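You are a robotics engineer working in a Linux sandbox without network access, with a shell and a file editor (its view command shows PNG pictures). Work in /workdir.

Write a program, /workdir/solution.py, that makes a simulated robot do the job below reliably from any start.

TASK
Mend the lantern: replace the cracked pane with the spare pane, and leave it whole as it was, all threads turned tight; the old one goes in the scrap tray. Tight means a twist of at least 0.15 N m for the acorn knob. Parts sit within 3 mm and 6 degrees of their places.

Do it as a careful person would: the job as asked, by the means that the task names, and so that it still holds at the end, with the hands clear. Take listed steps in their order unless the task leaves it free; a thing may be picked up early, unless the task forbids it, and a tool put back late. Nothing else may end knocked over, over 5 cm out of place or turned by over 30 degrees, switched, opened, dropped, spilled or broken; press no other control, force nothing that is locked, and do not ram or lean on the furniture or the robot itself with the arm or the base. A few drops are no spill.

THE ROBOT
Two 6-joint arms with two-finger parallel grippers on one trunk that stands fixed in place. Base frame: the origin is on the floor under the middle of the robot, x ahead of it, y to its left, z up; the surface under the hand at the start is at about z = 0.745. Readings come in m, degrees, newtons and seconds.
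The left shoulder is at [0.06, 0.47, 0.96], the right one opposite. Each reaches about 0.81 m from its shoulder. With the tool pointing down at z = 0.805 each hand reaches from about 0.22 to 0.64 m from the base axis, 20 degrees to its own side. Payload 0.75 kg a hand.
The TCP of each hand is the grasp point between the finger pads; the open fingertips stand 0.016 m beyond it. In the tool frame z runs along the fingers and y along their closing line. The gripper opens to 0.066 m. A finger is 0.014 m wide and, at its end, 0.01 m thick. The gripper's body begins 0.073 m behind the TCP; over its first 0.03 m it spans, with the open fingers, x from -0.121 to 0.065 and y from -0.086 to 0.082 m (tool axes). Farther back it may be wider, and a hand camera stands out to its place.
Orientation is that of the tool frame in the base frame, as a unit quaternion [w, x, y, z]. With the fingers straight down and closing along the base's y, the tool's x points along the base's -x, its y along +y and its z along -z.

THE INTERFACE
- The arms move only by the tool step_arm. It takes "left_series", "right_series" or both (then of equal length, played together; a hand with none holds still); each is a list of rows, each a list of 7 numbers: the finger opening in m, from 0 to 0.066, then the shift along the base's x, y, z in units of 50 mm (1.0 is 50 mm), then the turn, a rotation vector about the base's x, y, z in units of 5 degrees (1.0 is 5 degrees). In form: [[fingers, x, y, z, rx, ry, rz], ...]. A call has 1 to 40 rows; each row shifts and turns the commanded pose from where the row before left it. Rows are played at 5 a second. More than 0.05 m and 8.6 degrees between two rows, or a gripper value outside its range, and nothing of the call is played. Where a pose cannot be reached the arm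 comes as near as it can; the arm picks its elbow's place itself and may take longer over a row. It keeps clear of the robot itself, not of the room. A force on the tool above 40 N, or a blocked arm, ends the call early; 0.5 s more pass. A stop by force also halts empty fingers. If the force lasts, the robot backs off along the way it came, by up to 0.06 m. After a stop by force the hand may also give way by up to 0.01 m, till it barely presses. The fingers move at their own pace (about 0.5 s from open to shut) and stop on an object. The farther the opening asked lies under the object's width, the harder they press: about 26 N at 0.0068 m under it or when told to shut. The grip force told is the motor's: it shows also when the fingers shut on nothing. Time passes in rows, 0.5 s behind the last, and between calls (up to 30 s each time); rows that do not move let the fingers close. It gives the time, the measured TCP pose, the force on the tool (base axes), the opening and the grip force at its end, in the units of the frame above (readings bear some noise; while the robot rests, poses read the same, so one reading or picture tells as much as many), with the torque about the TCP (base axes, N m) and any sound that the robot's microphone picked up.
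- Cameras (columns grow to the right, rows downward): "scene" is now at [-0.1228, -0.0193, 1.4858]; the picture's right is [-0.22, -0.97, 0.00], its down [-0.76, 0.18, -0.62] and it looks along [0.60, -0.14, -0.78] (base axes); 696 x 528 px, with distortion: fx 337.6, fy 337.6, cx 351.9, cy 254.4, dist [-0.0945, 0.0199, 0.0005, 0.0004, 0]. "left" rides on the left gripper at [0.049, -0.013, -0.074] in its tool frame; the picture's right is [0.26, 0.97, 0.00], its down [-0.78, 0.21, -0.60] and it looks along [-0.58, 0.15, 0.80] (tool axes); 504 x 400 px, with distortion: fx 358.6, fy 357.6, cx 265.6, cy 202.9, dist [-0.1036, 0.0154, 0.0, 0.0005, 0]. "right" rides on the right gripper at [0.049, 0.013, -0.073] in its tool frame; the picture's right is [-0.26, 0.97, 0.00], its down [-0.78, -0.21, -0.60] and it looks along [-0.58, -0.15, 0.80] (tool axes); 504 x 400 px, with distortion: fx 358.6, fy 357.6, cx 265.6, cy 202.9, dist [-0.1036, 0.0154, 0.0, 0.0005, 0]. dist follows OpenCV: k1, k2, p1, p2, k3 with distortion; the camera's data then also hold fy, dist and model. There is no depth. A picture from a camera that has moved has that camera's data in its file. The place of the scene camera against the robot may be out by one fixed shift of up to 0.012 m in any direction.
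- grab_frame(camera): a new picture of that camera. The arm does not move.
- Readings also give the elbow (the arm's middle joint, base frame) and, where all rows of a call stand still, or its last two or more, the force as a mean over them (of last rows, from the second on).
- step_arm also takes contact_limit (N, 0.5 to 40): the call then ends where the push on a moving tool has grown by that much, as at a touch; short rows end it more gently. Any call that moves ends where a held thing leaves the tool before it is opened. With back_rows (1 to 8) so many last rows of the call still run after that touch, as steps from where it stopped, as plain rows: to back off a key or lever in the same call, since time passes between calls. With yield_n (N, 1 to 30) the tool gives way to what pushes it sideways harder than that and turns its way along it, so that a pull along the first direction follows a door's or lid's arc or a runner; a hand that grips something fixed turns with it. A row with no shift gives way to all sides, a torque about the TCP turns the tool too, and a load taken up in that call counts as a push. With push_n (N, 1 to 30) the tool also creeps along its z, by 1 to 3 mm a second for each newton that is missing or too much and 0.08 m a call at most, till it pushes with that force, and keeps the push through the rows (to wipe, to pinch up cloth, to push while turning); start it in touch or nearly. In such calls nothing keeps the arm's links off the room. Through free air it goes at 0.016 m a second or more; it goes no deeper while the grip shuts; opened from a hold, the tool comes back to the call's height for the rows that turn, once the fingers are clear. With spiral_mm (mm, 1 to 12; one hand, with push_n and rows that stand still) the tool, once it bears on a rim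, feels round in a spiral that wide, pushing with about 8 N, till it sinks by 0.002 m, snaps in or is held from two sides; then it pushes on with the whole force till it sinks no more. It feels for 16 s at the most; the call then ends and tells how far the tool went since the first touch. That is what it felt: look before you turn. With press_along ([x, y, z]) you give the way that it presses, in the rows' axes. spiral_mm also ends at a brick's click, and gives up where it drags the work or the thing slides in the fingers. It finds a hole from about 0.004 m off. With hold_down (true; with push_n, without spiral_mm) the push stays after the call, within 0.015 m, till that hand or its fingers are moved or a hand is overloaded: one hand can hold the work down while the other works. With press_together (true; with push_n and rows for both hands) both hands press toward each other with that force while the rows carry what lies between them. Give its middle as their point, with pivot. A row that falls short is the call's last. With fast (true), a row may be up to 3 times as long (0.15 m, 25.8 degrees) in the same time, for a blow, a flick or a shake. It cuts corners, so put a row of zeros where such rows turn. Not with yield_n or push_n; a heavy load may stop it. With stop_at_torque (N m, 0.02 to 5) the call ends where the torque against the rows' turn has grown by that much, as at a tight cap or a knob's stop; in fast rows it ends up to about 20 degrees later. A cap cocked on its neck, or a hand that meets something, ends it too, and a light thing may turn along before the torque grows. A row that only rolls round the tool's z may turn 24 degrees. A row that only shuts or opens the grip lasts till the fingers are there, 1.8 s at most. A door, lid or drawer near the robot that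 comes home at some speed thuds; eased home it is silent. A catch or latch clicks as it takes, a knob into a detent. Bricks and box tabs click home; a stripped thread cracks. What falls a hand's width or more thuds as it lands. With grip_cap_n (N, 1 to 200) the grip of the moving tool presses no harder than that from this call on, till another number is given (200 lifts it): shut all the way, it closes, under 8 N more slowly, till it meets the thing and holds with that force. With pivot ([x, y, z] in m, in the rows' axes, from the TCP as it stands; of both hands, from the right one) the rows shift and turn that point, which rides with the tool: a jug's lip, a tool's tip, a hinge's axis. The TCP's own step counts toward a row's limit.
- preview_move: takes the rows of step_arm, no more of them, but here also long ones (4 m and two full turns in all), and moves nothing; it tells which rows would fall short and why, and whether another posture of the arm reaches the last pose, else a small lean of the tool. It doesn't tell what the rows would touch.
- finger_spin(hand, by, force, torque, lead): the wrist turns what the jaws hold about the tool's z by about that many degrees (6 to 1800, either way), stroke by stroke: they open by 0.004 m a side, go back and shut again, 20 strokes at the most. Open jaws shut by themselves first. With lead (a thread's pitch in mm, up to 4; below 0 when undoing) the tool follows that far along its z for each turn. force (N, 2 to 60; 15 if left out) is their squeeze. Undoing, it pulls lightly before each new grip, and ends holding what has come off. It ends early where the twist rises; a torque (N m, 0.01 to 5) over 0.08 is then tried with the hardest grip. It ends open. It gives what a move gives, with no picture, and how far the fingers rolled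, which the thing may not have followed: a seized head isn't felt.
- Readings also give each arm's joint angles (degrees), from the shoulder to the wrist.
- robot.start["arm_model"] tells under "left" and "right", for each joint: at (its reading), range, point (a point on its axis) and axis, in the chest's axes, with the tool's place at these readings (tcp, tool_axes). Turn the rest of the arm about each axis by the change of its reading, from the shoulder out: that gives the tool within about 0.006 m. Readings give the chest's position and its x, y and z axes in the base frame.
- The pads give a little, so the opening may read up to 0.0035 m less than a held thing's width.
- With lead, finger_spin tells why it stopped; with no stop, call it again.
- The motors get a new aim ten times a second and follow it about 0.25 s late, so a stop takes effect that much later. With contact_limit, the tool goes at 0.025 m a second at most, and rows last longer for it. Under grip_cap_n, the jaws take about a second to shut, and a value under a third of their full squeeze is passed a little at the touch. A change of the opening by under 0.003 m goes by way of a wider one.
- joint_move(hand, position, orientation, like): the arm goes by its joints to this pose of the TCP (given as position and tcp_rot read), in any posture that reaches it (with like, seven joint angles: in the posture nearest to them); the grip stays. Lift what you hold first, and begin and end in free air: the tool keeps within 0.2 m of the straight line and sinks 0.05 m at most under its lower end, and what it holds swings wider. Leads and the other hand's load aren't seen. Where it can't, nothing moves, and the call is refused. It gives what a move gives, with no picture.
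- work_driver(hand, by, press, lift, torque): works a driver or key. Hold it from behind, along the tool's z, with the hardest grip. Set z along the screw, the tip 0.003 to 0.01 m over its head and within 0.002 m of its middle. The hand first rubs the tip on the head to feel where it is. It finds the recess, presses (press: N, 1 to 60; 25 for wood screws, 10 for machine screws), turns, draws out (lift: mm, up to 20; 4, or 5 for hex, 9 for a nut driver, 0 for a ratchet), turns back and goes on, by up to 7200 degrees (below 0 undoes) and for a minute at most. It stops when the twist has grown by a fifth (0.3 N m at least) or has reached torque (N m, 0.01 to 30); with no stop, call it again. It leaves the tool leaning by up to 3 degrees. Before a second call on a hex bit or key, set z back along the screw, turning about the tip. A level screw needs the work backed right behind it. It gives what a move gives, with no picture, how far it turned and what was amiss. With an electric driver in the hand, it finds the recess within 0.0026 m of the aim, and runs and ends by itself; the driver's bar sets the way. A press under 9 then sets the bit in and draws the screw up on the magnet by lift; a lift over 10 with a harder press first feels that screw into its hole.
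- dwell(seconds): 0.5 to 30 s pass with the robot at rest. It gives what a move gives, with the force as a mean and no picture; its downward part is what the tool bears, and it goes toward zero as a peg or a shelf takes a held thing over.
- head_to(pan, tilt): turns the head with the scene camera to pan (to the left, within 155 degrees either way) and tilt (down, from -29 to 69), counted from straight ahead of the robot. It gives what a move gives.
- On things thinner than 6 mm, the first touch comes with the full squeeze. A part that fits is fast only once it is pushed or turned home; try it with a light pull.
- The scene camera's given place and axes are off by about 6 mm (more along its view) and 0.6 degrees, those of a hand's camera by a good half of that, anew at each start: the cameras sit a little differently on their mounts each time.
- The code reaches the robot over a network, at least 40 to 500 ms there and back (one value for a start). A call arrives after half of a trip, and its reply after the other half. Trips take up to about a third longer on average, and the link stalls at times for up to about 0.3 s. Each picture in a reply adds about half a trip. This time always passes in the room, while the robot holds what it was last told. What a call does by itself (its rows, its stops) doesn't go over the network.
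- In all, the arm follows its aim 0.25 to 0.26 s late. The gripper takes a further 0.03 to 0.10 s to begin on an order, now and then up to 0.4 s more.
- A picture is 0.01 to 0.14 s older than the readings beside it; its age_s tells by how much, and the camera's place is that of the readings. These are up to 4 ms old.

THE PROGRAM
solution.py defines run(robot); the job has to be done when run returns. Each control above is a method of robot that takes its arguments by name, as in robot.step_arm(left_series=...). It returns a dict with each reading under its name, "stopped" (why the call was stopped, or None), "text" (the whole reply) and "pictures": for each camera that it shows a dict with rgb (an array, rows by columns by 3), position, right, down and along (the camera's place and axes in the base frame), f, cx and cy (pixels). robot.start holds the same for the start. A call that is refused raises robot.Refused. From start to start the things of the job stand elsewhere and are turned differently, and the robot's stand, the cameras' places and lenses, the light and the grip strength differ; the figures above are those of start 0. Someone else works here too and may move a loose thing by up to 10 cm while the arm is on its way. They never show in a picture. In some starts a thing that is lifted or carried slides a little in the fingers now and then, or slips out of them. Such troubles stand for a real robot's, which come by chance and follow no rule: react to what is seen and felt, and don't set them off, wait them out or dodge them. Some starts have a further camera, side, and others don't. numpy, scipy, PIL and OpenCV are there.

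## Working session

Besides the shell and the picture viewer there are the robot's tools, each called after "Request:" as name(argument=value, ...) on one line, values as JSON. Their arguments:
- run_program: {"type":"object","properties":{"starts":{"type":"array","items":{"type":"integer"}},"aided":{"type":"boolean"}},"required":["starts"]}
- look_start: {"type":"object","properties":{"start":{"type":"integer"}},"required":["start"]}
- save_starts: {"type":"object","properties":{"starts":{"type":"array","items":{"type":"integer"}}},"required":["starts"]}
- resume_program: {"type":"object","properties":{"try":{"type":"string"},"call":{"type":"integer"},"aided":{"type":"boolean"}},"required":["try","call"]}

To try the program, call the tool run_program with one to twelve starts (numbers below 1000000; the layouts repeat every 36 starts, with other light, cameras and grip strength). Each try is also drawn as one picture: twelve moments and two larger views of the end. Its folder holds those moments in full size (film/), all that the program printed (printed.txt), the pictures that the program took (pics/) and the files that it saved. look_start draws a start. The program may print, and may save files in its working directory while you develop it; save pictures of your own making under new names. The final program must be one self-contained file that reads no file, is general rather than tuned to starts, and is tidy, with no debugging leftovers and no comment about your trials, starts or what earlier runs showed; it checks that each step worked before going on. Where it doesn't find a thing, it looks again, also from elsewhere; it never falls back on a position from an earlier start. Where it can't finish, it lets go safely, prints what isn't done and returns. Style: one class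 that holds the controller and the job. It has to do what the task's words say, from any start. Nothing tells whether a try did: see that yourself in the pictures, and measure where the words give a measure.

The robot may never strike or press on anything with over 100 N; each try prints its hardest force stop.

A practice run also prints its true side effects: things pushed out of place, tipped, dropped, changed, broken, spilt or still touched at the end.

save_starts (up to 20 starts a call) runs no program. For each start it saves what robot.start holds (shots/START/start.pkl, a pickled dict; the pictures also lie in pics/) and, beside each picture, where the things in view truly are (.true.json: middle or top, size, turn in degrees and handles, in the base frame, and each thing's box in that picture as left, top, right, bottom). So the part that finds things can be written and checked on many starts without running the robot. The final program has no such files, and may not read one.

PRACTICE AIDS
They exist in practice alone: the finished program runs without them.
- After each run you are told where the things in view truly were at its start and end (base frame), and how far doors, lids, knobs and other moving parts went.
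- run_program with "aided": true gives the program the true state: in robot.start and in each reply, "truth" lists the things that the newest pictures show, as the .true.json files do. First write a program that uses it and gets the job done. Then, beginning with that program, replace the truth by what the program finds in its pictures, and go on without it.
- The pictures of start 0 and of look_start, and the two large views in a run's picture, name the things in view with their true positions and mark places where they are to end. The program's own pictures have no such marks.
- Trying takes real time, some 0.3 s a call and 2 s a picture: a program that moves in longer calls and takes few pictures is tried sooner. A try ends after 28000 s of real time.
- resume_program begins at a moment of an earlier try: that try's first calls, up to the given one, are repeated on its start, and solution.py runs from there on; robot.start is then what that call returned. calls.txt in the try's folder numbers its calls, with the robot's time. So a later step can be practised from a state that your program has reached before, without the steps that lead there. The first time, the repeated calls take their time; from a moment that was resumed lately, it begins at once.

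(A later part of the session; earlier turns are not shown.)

```bash
cd /workdir; ls; ls dev; wc -l dev/top.py dev/cls.py; cat dev/top.py
```

```text
dev
pics
runs
shots
solution.py
start0
__pycache__
a.png
b.png
ba0.py
ba1.pkl
ba1.py
ba2.py
cls.py
core.py
crop.py
dots1.npy
e1.py
ed.py
err.py
err1.pkl
err19.pkl
err2.py
err26.pkl
err3.pkl
err3.py
err4.py
err5.py
fing.py
fing2.py
h.py
hdr.py
id1.py
load.py
maps.py
mk
plot.py
proxy.py
roof.py
sheet.py
sm
sol.py
sol_v1.py
sol_v2.py
stub_full.py
t1.py
t10.py
t11.py
t12.py
t13.py
t14.py
t15.py
t16.py
t17.py
t18.py
t19.py
t2.py
t20.py
t21.py
t22.py
t23.py
t24.py
t25.py
t26.py
t27.py
t28.py
t29.py
t3.py
t30.py
t31.py
t32.py
t33.py
t34.py
t4.py
t5.py
t6.py
t7.py
t8.py
t9.py
tab.py
top.py
tr
tt
v.py
  503 dev/top.py
  998 dev/cls.py
 1501 total
import itertools
from types import SimpleNamespace

import cv2
import numpy as np
from scipy.ndimage import gaussian_filter1d
from scipy.optimize import least_squares
from scipy.spatial import ConvexHull
from scipy.spatial.transform import Rotation

HANDS = ("left", "right")
OPEN = 0.066
BOARD_Z = 0.754
CLEAR_Z = {None: 0.99, "knob": 0.995, "lantern": 0.96, "roof": 1.015, "pane": 1.03}
UP = np.array([0.0, 0.0, 1.0])
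MM_DEG = np.r_[[0.001] * 3, [np.pi / 180] * 3]
JOINTS = [0, 1, 3, 4, 5, 6]
WRIST = 0.2
FULL_STRETCH = 0.598
EASY_STRETCH = 0.587
SLACK = np.radians([0.15, 0.7, 0.25, 0.2, 0.2, 0.2])
LADEN_SLACK = np.radians([0.15, 3.8, 0.25, 0.2, 0.2, 0.2])
SAG = np.array([0, 0.041, 0.023, 0.05, 0.025, 0])
STIFFNESS = np.array([43, 265, 227, 10.4, 37, 10.4])
HAND_BALLS = np.array([[0, -0.06, -0.095, 0.028], [0, 0.06, -0.095, 0.028], [0, 0, -0.1, 0.035], [0, 0, -0.16, 0.04], [-0.05, 0, -0.11, 0.025],
                       [-0.095, 0, -0.12, 0.03], [0.049, 0, -0.085, 0.02], [0, -0.035, -0.045, 0.022], [0, 0.035, -0.045, 0.022]])

DOT_RADII = np.array([27.13, 31.98, 35.19, 38.23, 40.86, 43.35, 45.82, 47.99, 50.28, 52.44, 54.45, 56.61, 58.50, 60.40, 62.42, 64.21, 66.11]) / 1000
DOT_HEIGHTS = np.array([142.45, 141.67, 140.88, 140.19, 139.55, 138.69, 138.05, 137.21, 136.35, 135.60, 134.55, 133.68, 132.66, 131.46, 130.43, 129.03, 127.70]) / 1000
DOT_ANGLES = 2.4 * np.arange(len(DOT_RADII))
DOTS = np.c_[DOT_RADII * np.cos(DOT_ANGLES), DOT_RADII * np.sin(DOT_ANGLES), DOT_HEIGHTS]


def unit(v):
    return np.asarray(v, float) / np.linalg.norm(v, axis=-1, keepdims=True)


def rot(vector):
    return cv2.Rodrigues(np.array(vector, float))[0]


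def rotvec(matrix):
    return Rotation.from_matrix(matrix[:3, :3]).as_rotvec()


def pose(position=(0, 0, 0), axes=None):
    T = np.eye(4)
    T[:3, 3] = position
    if axes is not None:
        T[:3, :3] = axes
    return T


def shift(x=0.0, y=0.0, z=0.0):
    return pose((x, y, z))


def turn(x=0.0, y=0.0, z=0.0):
    return pose(axes=rot(np.radians([x, y, z])))


def inv(T):
    return pose(-T[:3, :3].T @ T[:3, 3], T[:3, :3].T)


def apply(T, points):
    return np.asarray(points, float) @ T[:3, :3].T + T[:3, 3]


def gap(target, T):
    return np.r_[target[:3, 3] - T[:3, 3], rotvec(target[:3, :3] @ T[:3, :3].T)]


def nudge(T, step):
    return pose(T[:3, 3] + step[:3], rot(step[3:]) @ T[:3, :3])


def heading(v):
    return np.degrees(np.arctan2(v[1], v[0]))


def wrap(degrees):
    return (degrees + 180) % 360 - 180


def square(matrix):
    u, _, vt = np.linalg.svd(np.array(matrix, float))
    return u @ vt


def tool_pose(position, azimuth, lean=0.0, roll=0.0):
    return pose(position) @ turn(z=azimuth) @ turn(x=180) @ turn(y=-lean) @ turn(x=roll)


def forward(arm, q):
    T, axes, points = np.eye(4), [], []
    for axis, point, angle in zip(arm.axes, arm.points, q - arm.at):
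        axes.append(T[:3, :3] @ axis)
        points.append(apply(T, point))
        R = rot(axis * angle)
        T = T @ pose(point - R @ point, R)
    T = T @ arm.tool
    return T, np.r_[np.cross(axes, T[:3, 3] - np.array(points)).T, np.transpose(axes)]


def inverse(arm, target, q):
    q = np.array(q, float)
    for _ in range(50):
        T, jacobian = forward(arm, q)
        error = gap(target, T)
        if np.linalg.norm(error) < 1e-6:
            break
        step = np.linalg.solve(jacobian.T @ jacobian + 1e-6 * np.eye(6), jacobian.T @ error)
        q += step * min(1, 0.25 / max(abs(step).max(), 1e-9))
    return q


def project(view, points):
    p = np.atleast_2d(points)
    depth = np.maximum(p[:, 2], 1e-3)
    x, y = p[:, 0] / depth, p[:, 1] / depth
    k1, k2, p1, p2, k3 = view.dist
    r = x * x + y * y
    c = np.minimum(r, 2.0)
    f = 1 + k1 * c + k2 * c * c + k3 * c ** 3
    return np.c_[x * f + 2 * p1 * x * y + p2 * (r + 2 * x * x), y * f + p1 * (r + 2 * y * y) + 2 * p2 * x * y] * view.focal + view.centre


def rays(view, pixels):
    pixels = np.atleast_2d(pixels)
    ray = np.c_[(pixels - view.centre) / view.focal, np.ones(len(pixels))]
    for _ in range(10):
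        ray[:, :2] += (pixels - project(view, ray)) / view.focal
    return ray


def sample(image, xy):
    return cv2.remap(image.astype(np.float32, copy=False), np.clip(xy, -1e4, 1e4).astype(np.float32), None, cv2.INTER_LINEAR, borderMode=cv2.BORDER_REPLICATE)


def outline(view, T, points, tangents):
    pixels = project(view, apply(T, points))
    along = unit(project(view, apply(T, points + 1e-4 * tangents)) - pixels + 1e-12)
    return pixels, np.c_[along[:, 1], -along[:, 0]]


def find_edges(image, pixels, normals, reach):
    steps = np.arange(-reach - 2, reach + 2.01, 0.25)
    profile = sample(image, pixels[:, None] + normals[:, None] * steps[None, :, None])
    rise, steps = profile[:, 8:] - profile[:, :-8], steps[4:-4]
    peak = rise.argmax(1)
    weight = np.clip(rise - 0.5 * rise.max(1, keepdims=True), 1e-9, None) * (abs(np.arange(len(steps)) - peak[:, None]) <= 5)
    return pixels + normals * (weight @ steps / weight.sum(1))[:, None], rise.max(1)


def red_mask(rgb, ratio=1.7):
    r, g, b = (cv2.GaussianBlur(rgb, (0, 0), 0.8).astype(float) + 3).transpose(2, 0, 1)
    return (r > ratio * g) & (r > (ratio - 0.1) * b) & (r > 45) & (g < (0.5 + 0.5 * ratio) * b + 4)


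def white_dots(rgb):
    found = []
    for ratio in (1.7, 1.45, 1.28):
        count, labels, stats, _ = cv2.connectedComponentsWithStats((~red_mask(rgb, ratio)).astype(np.uint8), connectivity=4)
        for i in range(1, count):
            x, y, w, h, area = stats[i]
            if not 6 <= area <= 2500 or area < 0.4 * w * h or x == 0 or y == 0 or x + w == rgb.shape[1] or y + h == rgb.shape[0]:
                continue
            x0, y0 = max(x - 4, 0), max(y - 4, 0)
            window = np.s_[y0:y + h + 4, x0:x + w + 4]
            spot, patch = (labels[window] == i), rgb[window].astype(float)
            wide = cv2.dilate(spot.astype(np.uint8), np.ones((3, 3))) > 0
            ring = (cv2.dilate(spot.astype(np.uint8), np.ones((7, 7))) > 0) & ~wide
            high, low = np.percentile(patch[spot, 1], 80), np.median(patch[ring, 1])
            if high < 1.5 * low + 1 or np.median(patch[spot, 2]) < 0.6 * np.median(patch[spot, 0]):
                continue
            weight = np.clip((patch[wide, 1] - low) / (high - low) * 2 - 0.6, 0, 1)
            rows, columns = np.nonzero(wide)
            dot = [x0 + weight @ columns / weight.sum(), y0 + weight @ rows / weight.sum(), weight.sum()]
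            if all(np.hypot(dot[0] - other[0], dot[1] - other[1]) > 0.7 * max(w, h) for other in found):
                found.append(dot)
    return np.array(found).reshape(-1, 3)


def fit_dots(seen, T, tolerance):
    def pairs(T, limit):
        c = apply(T, DOTS)
        distance = np.linalg.norm((c[:, :2] / c[:, 2:])[:, None] - seen[None], axis=2)
        mine = np.nonzero((distance.min(1) < limit) & (distance.argmin(0)[distance.argmin(1)] == np.arange(len(DOTS))))[0]
        return mine, distance.argmin(1)[mine], distance.min(1)[mine]

    for limit in (4, 2, 1, 1):
        mine, theirs, _ = pairs(T, limit * tolerance)
        if len(mine) < 5:
            return 0.0, T
        _, r, t = cv2.solvePnP(DOTS[mine], seen[theirs], np.eye(3), None, rotvec(T).reshape(3, 1), T[:3, 3:].copy(), True)
        T = pose(t.ravel(), rot(r.ravel()))
    return (1 - pairs(T, tolerance)[2] / tolerance).sum(), T


def find_roof(view, plausible):
    spots = white_dots(view.rgb)
    if len(spots) < 5:
        return None
    seen = rays(view, spots[:, :2])[:, :2].copy()
    tolerance = 1.0 / view.focal[0]
    apart = np.linalg.norm(DOTS[:, None] - DOTS[None], axis=2)
    triples = [[a, b, c] for a, b, c in itertools.permutations(range(len(DOTS)), 3)
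               if max(apart[a, b], apart[a, c]) < 0.045 and np.cross(DOTS[b] - DOTS[a], DOTS[c] - DOTS[a])[2] > 0]
    best = (4.4, None)
    for a in np.argsort(-spots[:, 2])[:6]:
        nearest = np.argsort(np.linalg.norm(seen - seen[a], axis=1))[1:4]
        b, c = min(itertools.permutations(nearest, 2), key=lambda pair: np.linalg.det(seen[list(pair)] - seen[a]))
        for triple in triples:
            _, rs, ts = cv2.solveP3P(DOTS[triple], seen[[a, b, c]], np.eye(3), None, cv2.SOLVEPNP_AP3P)
            for r, t in zip(rs, ts):
                if np.isfinite(r).all() and np.isfinite(t).all():
                    T = pose(t.ravel(), rot(r.ravel()))
                    if plausible(view.pose @ T):
                        best = max(best, fit_dots(seen, T, tolerance), key=lambda fit: fit[0])
        if best[0] > max(6, 0.8 * min(len(spots), len(DOTS))):
            break
    if best[1] is None or not plausible(view.pose @ best[1]):
        return None
    return best[1]


def track_roof(view, guess, tilt=0.02):
    spots = white_dots(view.rgb)
    centre = apply(inv(view.pose) @ guess, [0, 0, 0.125])
    on_roof = np.linalg.norm(np.cross(unit(rays(view, spots[:, :2])), centre), axis=1) < 0.08
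    spots = spots[on_roof & (spots[:, 2] > (0.002 * view.focal[0] / np.linalg.norm(centre)) ** 2), :2]
    if len(spots) < 3:
        return None
    spread = np.array([0.005, 0.005, 0.01, tilt, tilt, 0.3])
    middle = shift(z=0.135)

    def placed(step):
        return nudge(guess @ middle, step) @ inv(middle)

    def misfit(step):
        offsets = spots[:, None] - project(view, apply(inv(view.pose) @ placed(step), DOTS))[None]
        nearest = np.linalg.norm(offsets, axis=2).argmin(1)
        return np.r_[offsets[np.arange(len(spots)), nearest].ravel() / 0.7, step / spread]

    fits = [least_squares(misfit, np.zeros(6), x_scale=spread, loss="cauchy", f_scale=3, max_nfev=15)]
    for rise, yaw in itertools.product((0, -0.012, 0.012), (0, -0.25, 0.25)):
        rough = least_squares(misfit, np.array([0, 0, rise, 0, 0, yaw]), x_scale=spread, loss="cauchy", f_scale=15, max_nfev=15)
        fits.append(least_squares(misfit, rough.x, x_scale=spread, loss="cauchy", f_scale=2, max_nfev=15))
    fit = min(fits, key=lambda fit: fit.cost)
    good = np.linalg.norm(fit.fun[:-6].reshape(-1, 2), axis=1) < 2.5
    return placed(fit.x) if good.sum() >= max(3, 0.7 * len(spots)) and abs(fit.x / spread).max() < 6 else None


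def solid(points, colour, weight=1.0):
    points = np.array(points, float) / 1000
    return SimpleNamespace(points=points, planes=np.unique(ConvexHull(points).equations.round(7), axis=0), colour=np.array(colour), weight=weight)


def block(x, y, z, colour, weight=1.0):
    return solid(list(itertools.product(x, y, z)), colour, weight)


def lathe(profile, colour, weight=1.0):
    angles = np.radians(np.arange(0, 360, 10))
    return solid([(r * np.cos(a), r * np.sin(a), z) for r, z in profile for a in angles], colour, weight)


PURPLE, YELLOW, BLUE, GREEN, RED = (0.5, 0.85, 0.35), (0.15, -1.3, 0.6), (-0.7, 0.5, 0.45), (-0.8, -0.5, 0.45), (1.0, -0.1, 0.3)
MOSS, BARK, BRASS, SLATE, WOOD = (-0.1, -0.35, 0.2), (0.13, -0.1, 0.17), (0.35, -1.2, 0.6), (0.0, 0.0, 0.13), (0.15, -0.3, 0.14)
FRAME = [block(x, y, (14, 108), BARK) for x in ((-45.5, -32.3), (32.3, 45.5)) for y in ((-45.5, -32.3), (32.3, 45.5))]
FRAME += [block((37.3, 40.3), (-35, 35), (14, 106), YELLOW, 0.2), block((-40.3, -37.3), (-35, 35), (14, 106), BLUE, 0.2), block((-35, 35), (37.3, 40.3), (14, 106), GREEN, 0.2)]
FRAME += [lathe([(68, 0), (68, 14)], MOSS, 0.5), lathe([(3.5, 75), (3.5, 157), (2, 169)], BRASS, 0.3)]
PANE = [block((-35, 35), (-1.5, 1.5), (-46, 46), PURPLE)]
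RACKED_PANE = [block((-35, 35), (-1.5, 1.5), (-32, 46), PURPLE)]
GLAZED_FRAME = FRAME + [block((-35, 35), (-40.4, -37.4), (14, 106), PURPLE, 0.2)]
SLOT = shift(0, -0.0389, 0.06)
MOUTH = shift(0, -0.0389, 0.108)
PANE_HOLD = tool_pose((0, 0, 0.042), 0, 30)
ROOF_MIDDLE = (0, 0, 0.135)
ROOF_RIM = 0.108
KNOB_SEAT = 0.158
KNOB_WAIST = 0.02
TIGHT = 0.15
WIDTHS = {"knob": (0.0205, 0.0275), "lantern": (0.0205, 0.0275), "roof": (0.0255, 0.0325), "pane": (0.0008, 0.006)}
KNOB = [lathe([(11.5, 0), (13, 4), (12.5, 14), (11.5, 22), (8, 28), (2, 33)], BRASS)]
ROOF = [lathe([(75, 108), (72, 120), (58, 131), (30, 140), (15, 158)], RED)]
TRAY_HALF = np.array([0.075, 0.0625])
TRAY = [block((-75, 75), (-62.5, 62.5), (0, 18), SLATE)]


def likeness(rgb, colour):
    light = np.log(np.asarray(rgb, np.float32) + 10)
    return np.exp(-0.5 * ((light[..., 0] - light[..., 1] - colour[0]) ** 2 + (light[..., 2] - light[..., 1] - colour[1]) ** 2) / colour[2] ** 2)


def hidden(eye, points, body):
    height = body.planes[:, :3] @ eye + body.planes[:, 3]
    rate = (points - eye) @ body.planes[:, :3].T
    crossing = -height / np.where(abs(rate) < 1e-12, 1e-12, rate)
    enter, leave = np.where(rate < 0, crossing, 0).max(1), np.where(rate >= 0, crossing, 1).min(1)
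    return (np.minimum(leave, 1) - enter) * np.linalg.norm(points - eye, axis=1) > 0.0005


def silhouette(view, solids, T, blockers=()):
    seen = inv(view.pose) @ T
    found = []
    for body in solids:
        corners = apply(seen, body.points)
        flat = (corners[:, :2] / np.maximum(corners[:, 2:], 0.005)).astype(np.float32)
        loop = body.points[cv2.convexHull(flat, returnPoints=False).ravel()]
        sides = np.roll(loop, -1, 0) - loop
        ends = np.cumsum(np.linalg.norm(sides, axis=1))
        marks = np.arange(0.001, ends[-1], min(0.003, ends[-1] / 70))
        side = np.searchsorted(ends, marks)
        points = loop[side] + sides[side] - unit(sides[side]) * (ends[side] - marks)[:, None]
        found.append(np.c_[points, unit(sides[side]), np.tile([*body.colour, body.weight], (len(marks), 1))])
    found = np.vstack(found)
    local = apply(seen, found[:, :3])
    pixels = project(view, local)
    keep = (local[:, 2] > 0.5 * np.linalg.norm(local, axis=1)) & (pixels > 4).all(1) & (pixels < np.array(view.rgb.shape[1::-1]) - 5).all(1)
    for bodies, placed in ((solids, T), *blockers):
        for body in bodies:
            keep &= ~hidden(apply(inv(placed), view.pose[:3, 3]), apply(inv(placed) @ T, found[:, :3]), body)
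    return found[keep]


def scan_edges(view, solids, T, reach, blockers):
    found = silhouette(view, solids, T, blockers)
    if not len(found):
        return np.zeros((0, 6)), *np.zeros((2, 0, 4 * reach + 1)), np.zeros(0)
    seen = inv(view.pose) @ T
    pixels, normals = outline(view, seen, found[:, :3], found[:, 3:6])
    moved = [project(view, apply(seen @ nudge(np.eye(4), step), found[:, :3])) for step in 1e-5 * np.eye(6)]
    slopes = np.einsum("knj,nj->nk", np.array(moved) - pixels, normals) / 1e-5
    line = pixels[:, None] + normals[:, None] * np.arange(-reach - 2.5, reach + 2.6, 0.5)[None, :, None]
    colours = sum(sample(view.rgb, line + side * normals[:, None, ::-1] * [1, -1]) for side in (-1, 0, 1)) / 3
    rise = np.linalg.norm(colours[:, 7:-3] - colours[:, 3:-7], axis=2)
    contrast = rise / (np.linalg.norm(colours[:, 5:-5], axis=2) + 50)
    like = likeness(colours, found[:, 6:9].T[..., None])
    return slopes, rise, contrast / (contrast + 0.12) * np.sqrt(like[:, :-10]) * np.clip(0.3 + like[:, :-10] - like[:, 10:], 0, 1), found[:, 9]


def fit_solids(views, solids, guess, spread, blockers=(), search=True):
    spread = np.array(spread) * MM_DEG
    dice = np.random.default_rng(0)
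    total = np.zeros(6)

    def scan(reach):
        T = guess @ nudge(np.eye(4), total)
        return [np.concatenate(part) for part in zip(*(scan_edges(view, solids, T, reach, blockers) for view in views))]

    for share in (1.0, 0.3) if search else ():
        slopes, _, merit, _ = scan(40)
        if len(slopes) < 10:
            return guess, 0.0
        best = np.zeros(6)
        for scale in share * np.array([1.2, 0.6, 0.3, 0.15]):
            smooth = gaussian_filter1d(merit, max(0.4 * scale * np.median(np.linalg.norm(slopes * spread, axis=1)), 0.7), axis=1)
            tries = best + scale * spread * np.r_[np.zeros((1, 6)), dice.normal(size=(1200, 6))]
            index = np.clip(np.rint(2 * slopes @ tries.T).astype(int) + 80, 0, 160)
            best = tries[(np.take_along_axis(smooth, index, 1).mean(0) - 0.002 * (((total + tries) / spread) ** 2).sum(1)).argmax()]
        total = total + best
    for reach in (4, 3, 3):
        slopes, rise, merit, weights = scan(reach)
        if len(slopes) < 10:
            return guess, 0.0
        steps = np.arange(-reach, reach + 0.1, 0.5)
        peak = (merit * rise * np.exp(-0.5 * (steps / reach) ** 2)).argmax(1)
        near = abs(steps - steps[peak][:, None]) <= 1.5
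        mass = np.clip(rise - 0.6 * (rise * near).max(1, keepdims=True), 1e-9, None) * near
        offsets, merit = mass @ steps / mass.sum(1), (merit * near).max(1)
        step = np.zeros(6)
        for softness in (2, 1, 0.7, 0.5, 0.5):
            trust = weights * np.clip(3 * merit - 0.3, 0, 1) / (1 + ((slopes @ step - offsets) / softness) ** 2)
            step = np.linalg.solve(slopes.T * trust @ slopes + np.diag(spread ** -2), slopes.T * trust @ offsets - total / spread ** 2)
        total = total + step
    return guess @ nudge(np.eye(4), total), np.mean((abs(slopes @ step - offsets) < 1.3) & (merit > 0.2))


def search_solids(views, solids, places, match=None):
    angles = np.radians(np.arange(0, 360, 15))
    scores = np.zeros(len(places))
    for body, view in itertools.product(solids, views):
        extent, centre = np.ptp(body.points, axis=0), body.points.mean(0)
        spokes = np.insert(np.c_[np.cos(angles), np.sin(angles)], extent.argmin(), 0, axis=1) * extent
        spokes /= (spokes @ body.planes[:, :3].T / -(body.planes[:, :3] @ centre + body.planes[:, 3])).max(1, keepdims=True)
        probes = centre + np.vstack([0.4 * spokes, 0.8 * spokes, 1.3 * spokes])
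        image = np.pad(match(view.rgb) if match else likeness(view.rgb, body.colour), 1)
        seen = inv(view.pose) @ places
        pixels = project(view, apply(inv(view.pose), places[:, :3, :3] @ centre + places[:, :3, 3]))
        visible = np.nonzero((pixels > 0).all(1) & (pixels < view.rgb.shape[1::-1]).all(1))[0]
        for first in range(0, len(visible), 5000):
            part = visible[first:first + 5000]
            points = probes @ seen[part, :3, :3].transpose(0, 2, 1) + seen[part, None, :3, 3]
            like = sample(image, project(view, points.reshape(-1, 3)).reshape(len(part), -1, 2) + 1)
            scores[part] += (like[:, :48].mean(1) - like[:, 48:].mean(1)) / len(views) / len(solids)
    return places[scores.argmax()], scores.max()


def grid(xs, ys, z, yaws):
    places = np.array([[turn(z=yaw) for yaw in yaws]] * (len(xs) * len(ys)))
    places[:, :, :3, 3] = np.array(list(itertools.product(xs, ys, [z])))[:, None]
    return places.reshape(-1, 4, 4)


def shade(rgb):
    grey = rgb.mean(2) + 1
    return grey / np.percentile(np.append(grey[likeness(rgb, WOOD) > 0.7], 150), 85)


def tray_likeness(rgb):
    return likeness(rgb, SLATE) * np.exp(-0.5 * (np.log(shade(rgb) / 0.46) / 0.35) ** 4)


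def board_likeness(rgb):
    return likeness(rgb, WOOD) * (shade(rgb) > 0.68)


def nominal_mount(hand):
    s = 1 if hand == "left" else -1
    axes = [[0.2558 * s, 0.9667, 0.0005 * s], [-0.7749, 0.2054 * s, -0.5977], [-0.5779, 0.1527 * s, 0.8017]]
    return pose((0.0487, -0.0128 * s, -0.0732), square(np.transpose(axes)))


FINGER_EDGES = [((14.6, 15.55, -15.8), (8.2, 2.19, 15.2), 0.0, 0.92, 14),
                ((8.2, -0.1, 15.2), (-1.5, -0.1, 15.2), 0.25, 0.8, 6),
                ((-1.5, -0.1, 15.2), (-18.0, 4.54, -30.8), 0.06, 1.0, 16)]


def finger_outline(width, side):
    points, tangents = [], []
    for a, b, first, last, count in FINGER_EDGES:
        a, b = np.array(a) / 1000, np.array(b) / 1000
        points += [(a + t * (b - a) + [0, width / 2, 0]) * [1, side, 1] for t in np.linspace(first, last, count)]
        tangents += [unit(b - a) * [1, side, 1] * -side] * count
    return np.array(points), np.array(tangents)


def fit_mount(view, hand, width):
    bright = view.rgb.max(2).astype(np.float32)
    soft = np.log(cv2.GaussianBlur(bright, (0, 0), 0.6) + 25)
    mount = nominal_mount(hand)
    shifts = np.stack(np.meshgrid(np.arange(-44, 45), np.arange(-44, 45)), -1).reshape(-1, 1, 2)
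    tips = np.array([[0.003, -width / 2, 0.01], [0.003, width / 2, 0.01]])
    wanted = project(view, apply(inv(mount), tips))
    for i, side in enumerate((-1, 1)):
        pixels, normals = outline(view, inv(mount), *finger_outline(width, side))
        outer, inner = (sample(soft, pixels + sign * 2.5 * normals + shifts) for sign in (1, -1))
        wanted[i] += shifts[(np.clip(outer - inner, -0.2, 0.5) - 0.2 * inner).mean(1).argmax(), 0]
    step = np.r_[least_squares(lambda p: (project(view, apply(inv(shift(*p) @ mount), tips)) - wanted).ravel(), np.zeros(3), x_scale=1e-3).x, 0, 0, 0]
    points, tangents = (np.vstack(part) for part in zip(finger_outline(width, -1), finger_outline(width, 1)))
    for reach in (5, 3, 2):
        pixels, normals = outline(view, inv(nudge(mount, step)), points, tangents)
        edges, strength = find_edges(bright, pixels, normals, reach)

        def misfit(step):
            distance = ((project(view, apply(inv(nudge(mount, step)), points)) - edges) * normals).sum(1)
            return np.r_[distance[strength > 15], step[3:] * 60]

        fit = least_squares(misfit, step, loss="cauchy", f_scale=0.4, x_scale=1e-3)
        step = fit.x
    return nudge(mount, step), (abs(fit.fun[:-3]) < 0.6).sum() / len(points)


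def upright(T, pivot, z=BOARD_Z):
    return pose((*apply(T, pivot)[:2], z)) @ turn(z=heading(T[:, 0]))


def level(T, pivot):
    return upright(T, pivot, apply(T, pivot)[2] - pivot[2])


def apart(a, b):
    return np.linalg.norm(a[..., :2, 3] - b[..., :2, 3], axis=-1)


def tilt(T):
    return np.degrees(np.arccos(min(T[2, 2], 1)))


def map_board(views, lantern, tray):
    cells = grid(np.arange(0.15, 0.75, 0.005), np.arange(-0.45, 0.45, 0.005), BOARD_Z, [0])
    points, shape = cells[:, :3, 3], (len(np.unique(cells[:, 0, 3])), -1)
    wood = 0
    for view in views:
        local = apply(inv(view.pose), points)
        pixels = np.where(local[:, 2:] > 0.5 * np.linalg.norm(local, axis=1, keepdims=True), project(view, local), -9)
        wood = wood + (sample(np.pad(board_likeness(view.rgb), 1), pixels.reshape(*shape, 2) + 1) > 0.5)
    wood = cv2.morphologyEx((wood >= 2).astype(np.uint8), cv2.MORPH_OPEN, np.ones((3, 3)))
    _, labels, stats, _ = cv2.connectedComponentsWithStats(wood, connectivity=4)
    largest = (labels == 1 + stats[1:, cv2.CC_STAT_AREA].argmax()).astype(np.uint8)
    board = cv2.fillConvexPoly(np.zeros_like(wood), cv2.convexHull(cv2.findNonZero(largest)), 1)
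    free = (board.ravel() > 0) & ((wood.ravel() > 0) | (apart(cells, lantern) < 0.13)) & (abs(apply(inv(tray), points)[:, :2]) > TRAY_HALF).any(1)
    free = cv2.morphologyEx(free.reshape(shape).astype(np.uint8), cv2.MORPH_CLOSE, np.ones((3, 3)))
    return cells, 0.005 * cv2.distanceTransform(free, cv2.DIST_L2, 5).ravel(), points[cv2.dilate(board, np.ones((13, 13))).ravel() == 0, :2][::7]


def hand_gap(a, b):
    between = np.linalg.norm(apply(a, HAND_BALLS[:, :3])[:, None] - apply(b, HAND_BALLS[:, :3]), axis=2)
    return (between - HAND_BALLS[:, 3] - HAND_BALLS[:, 3:]).min()
```

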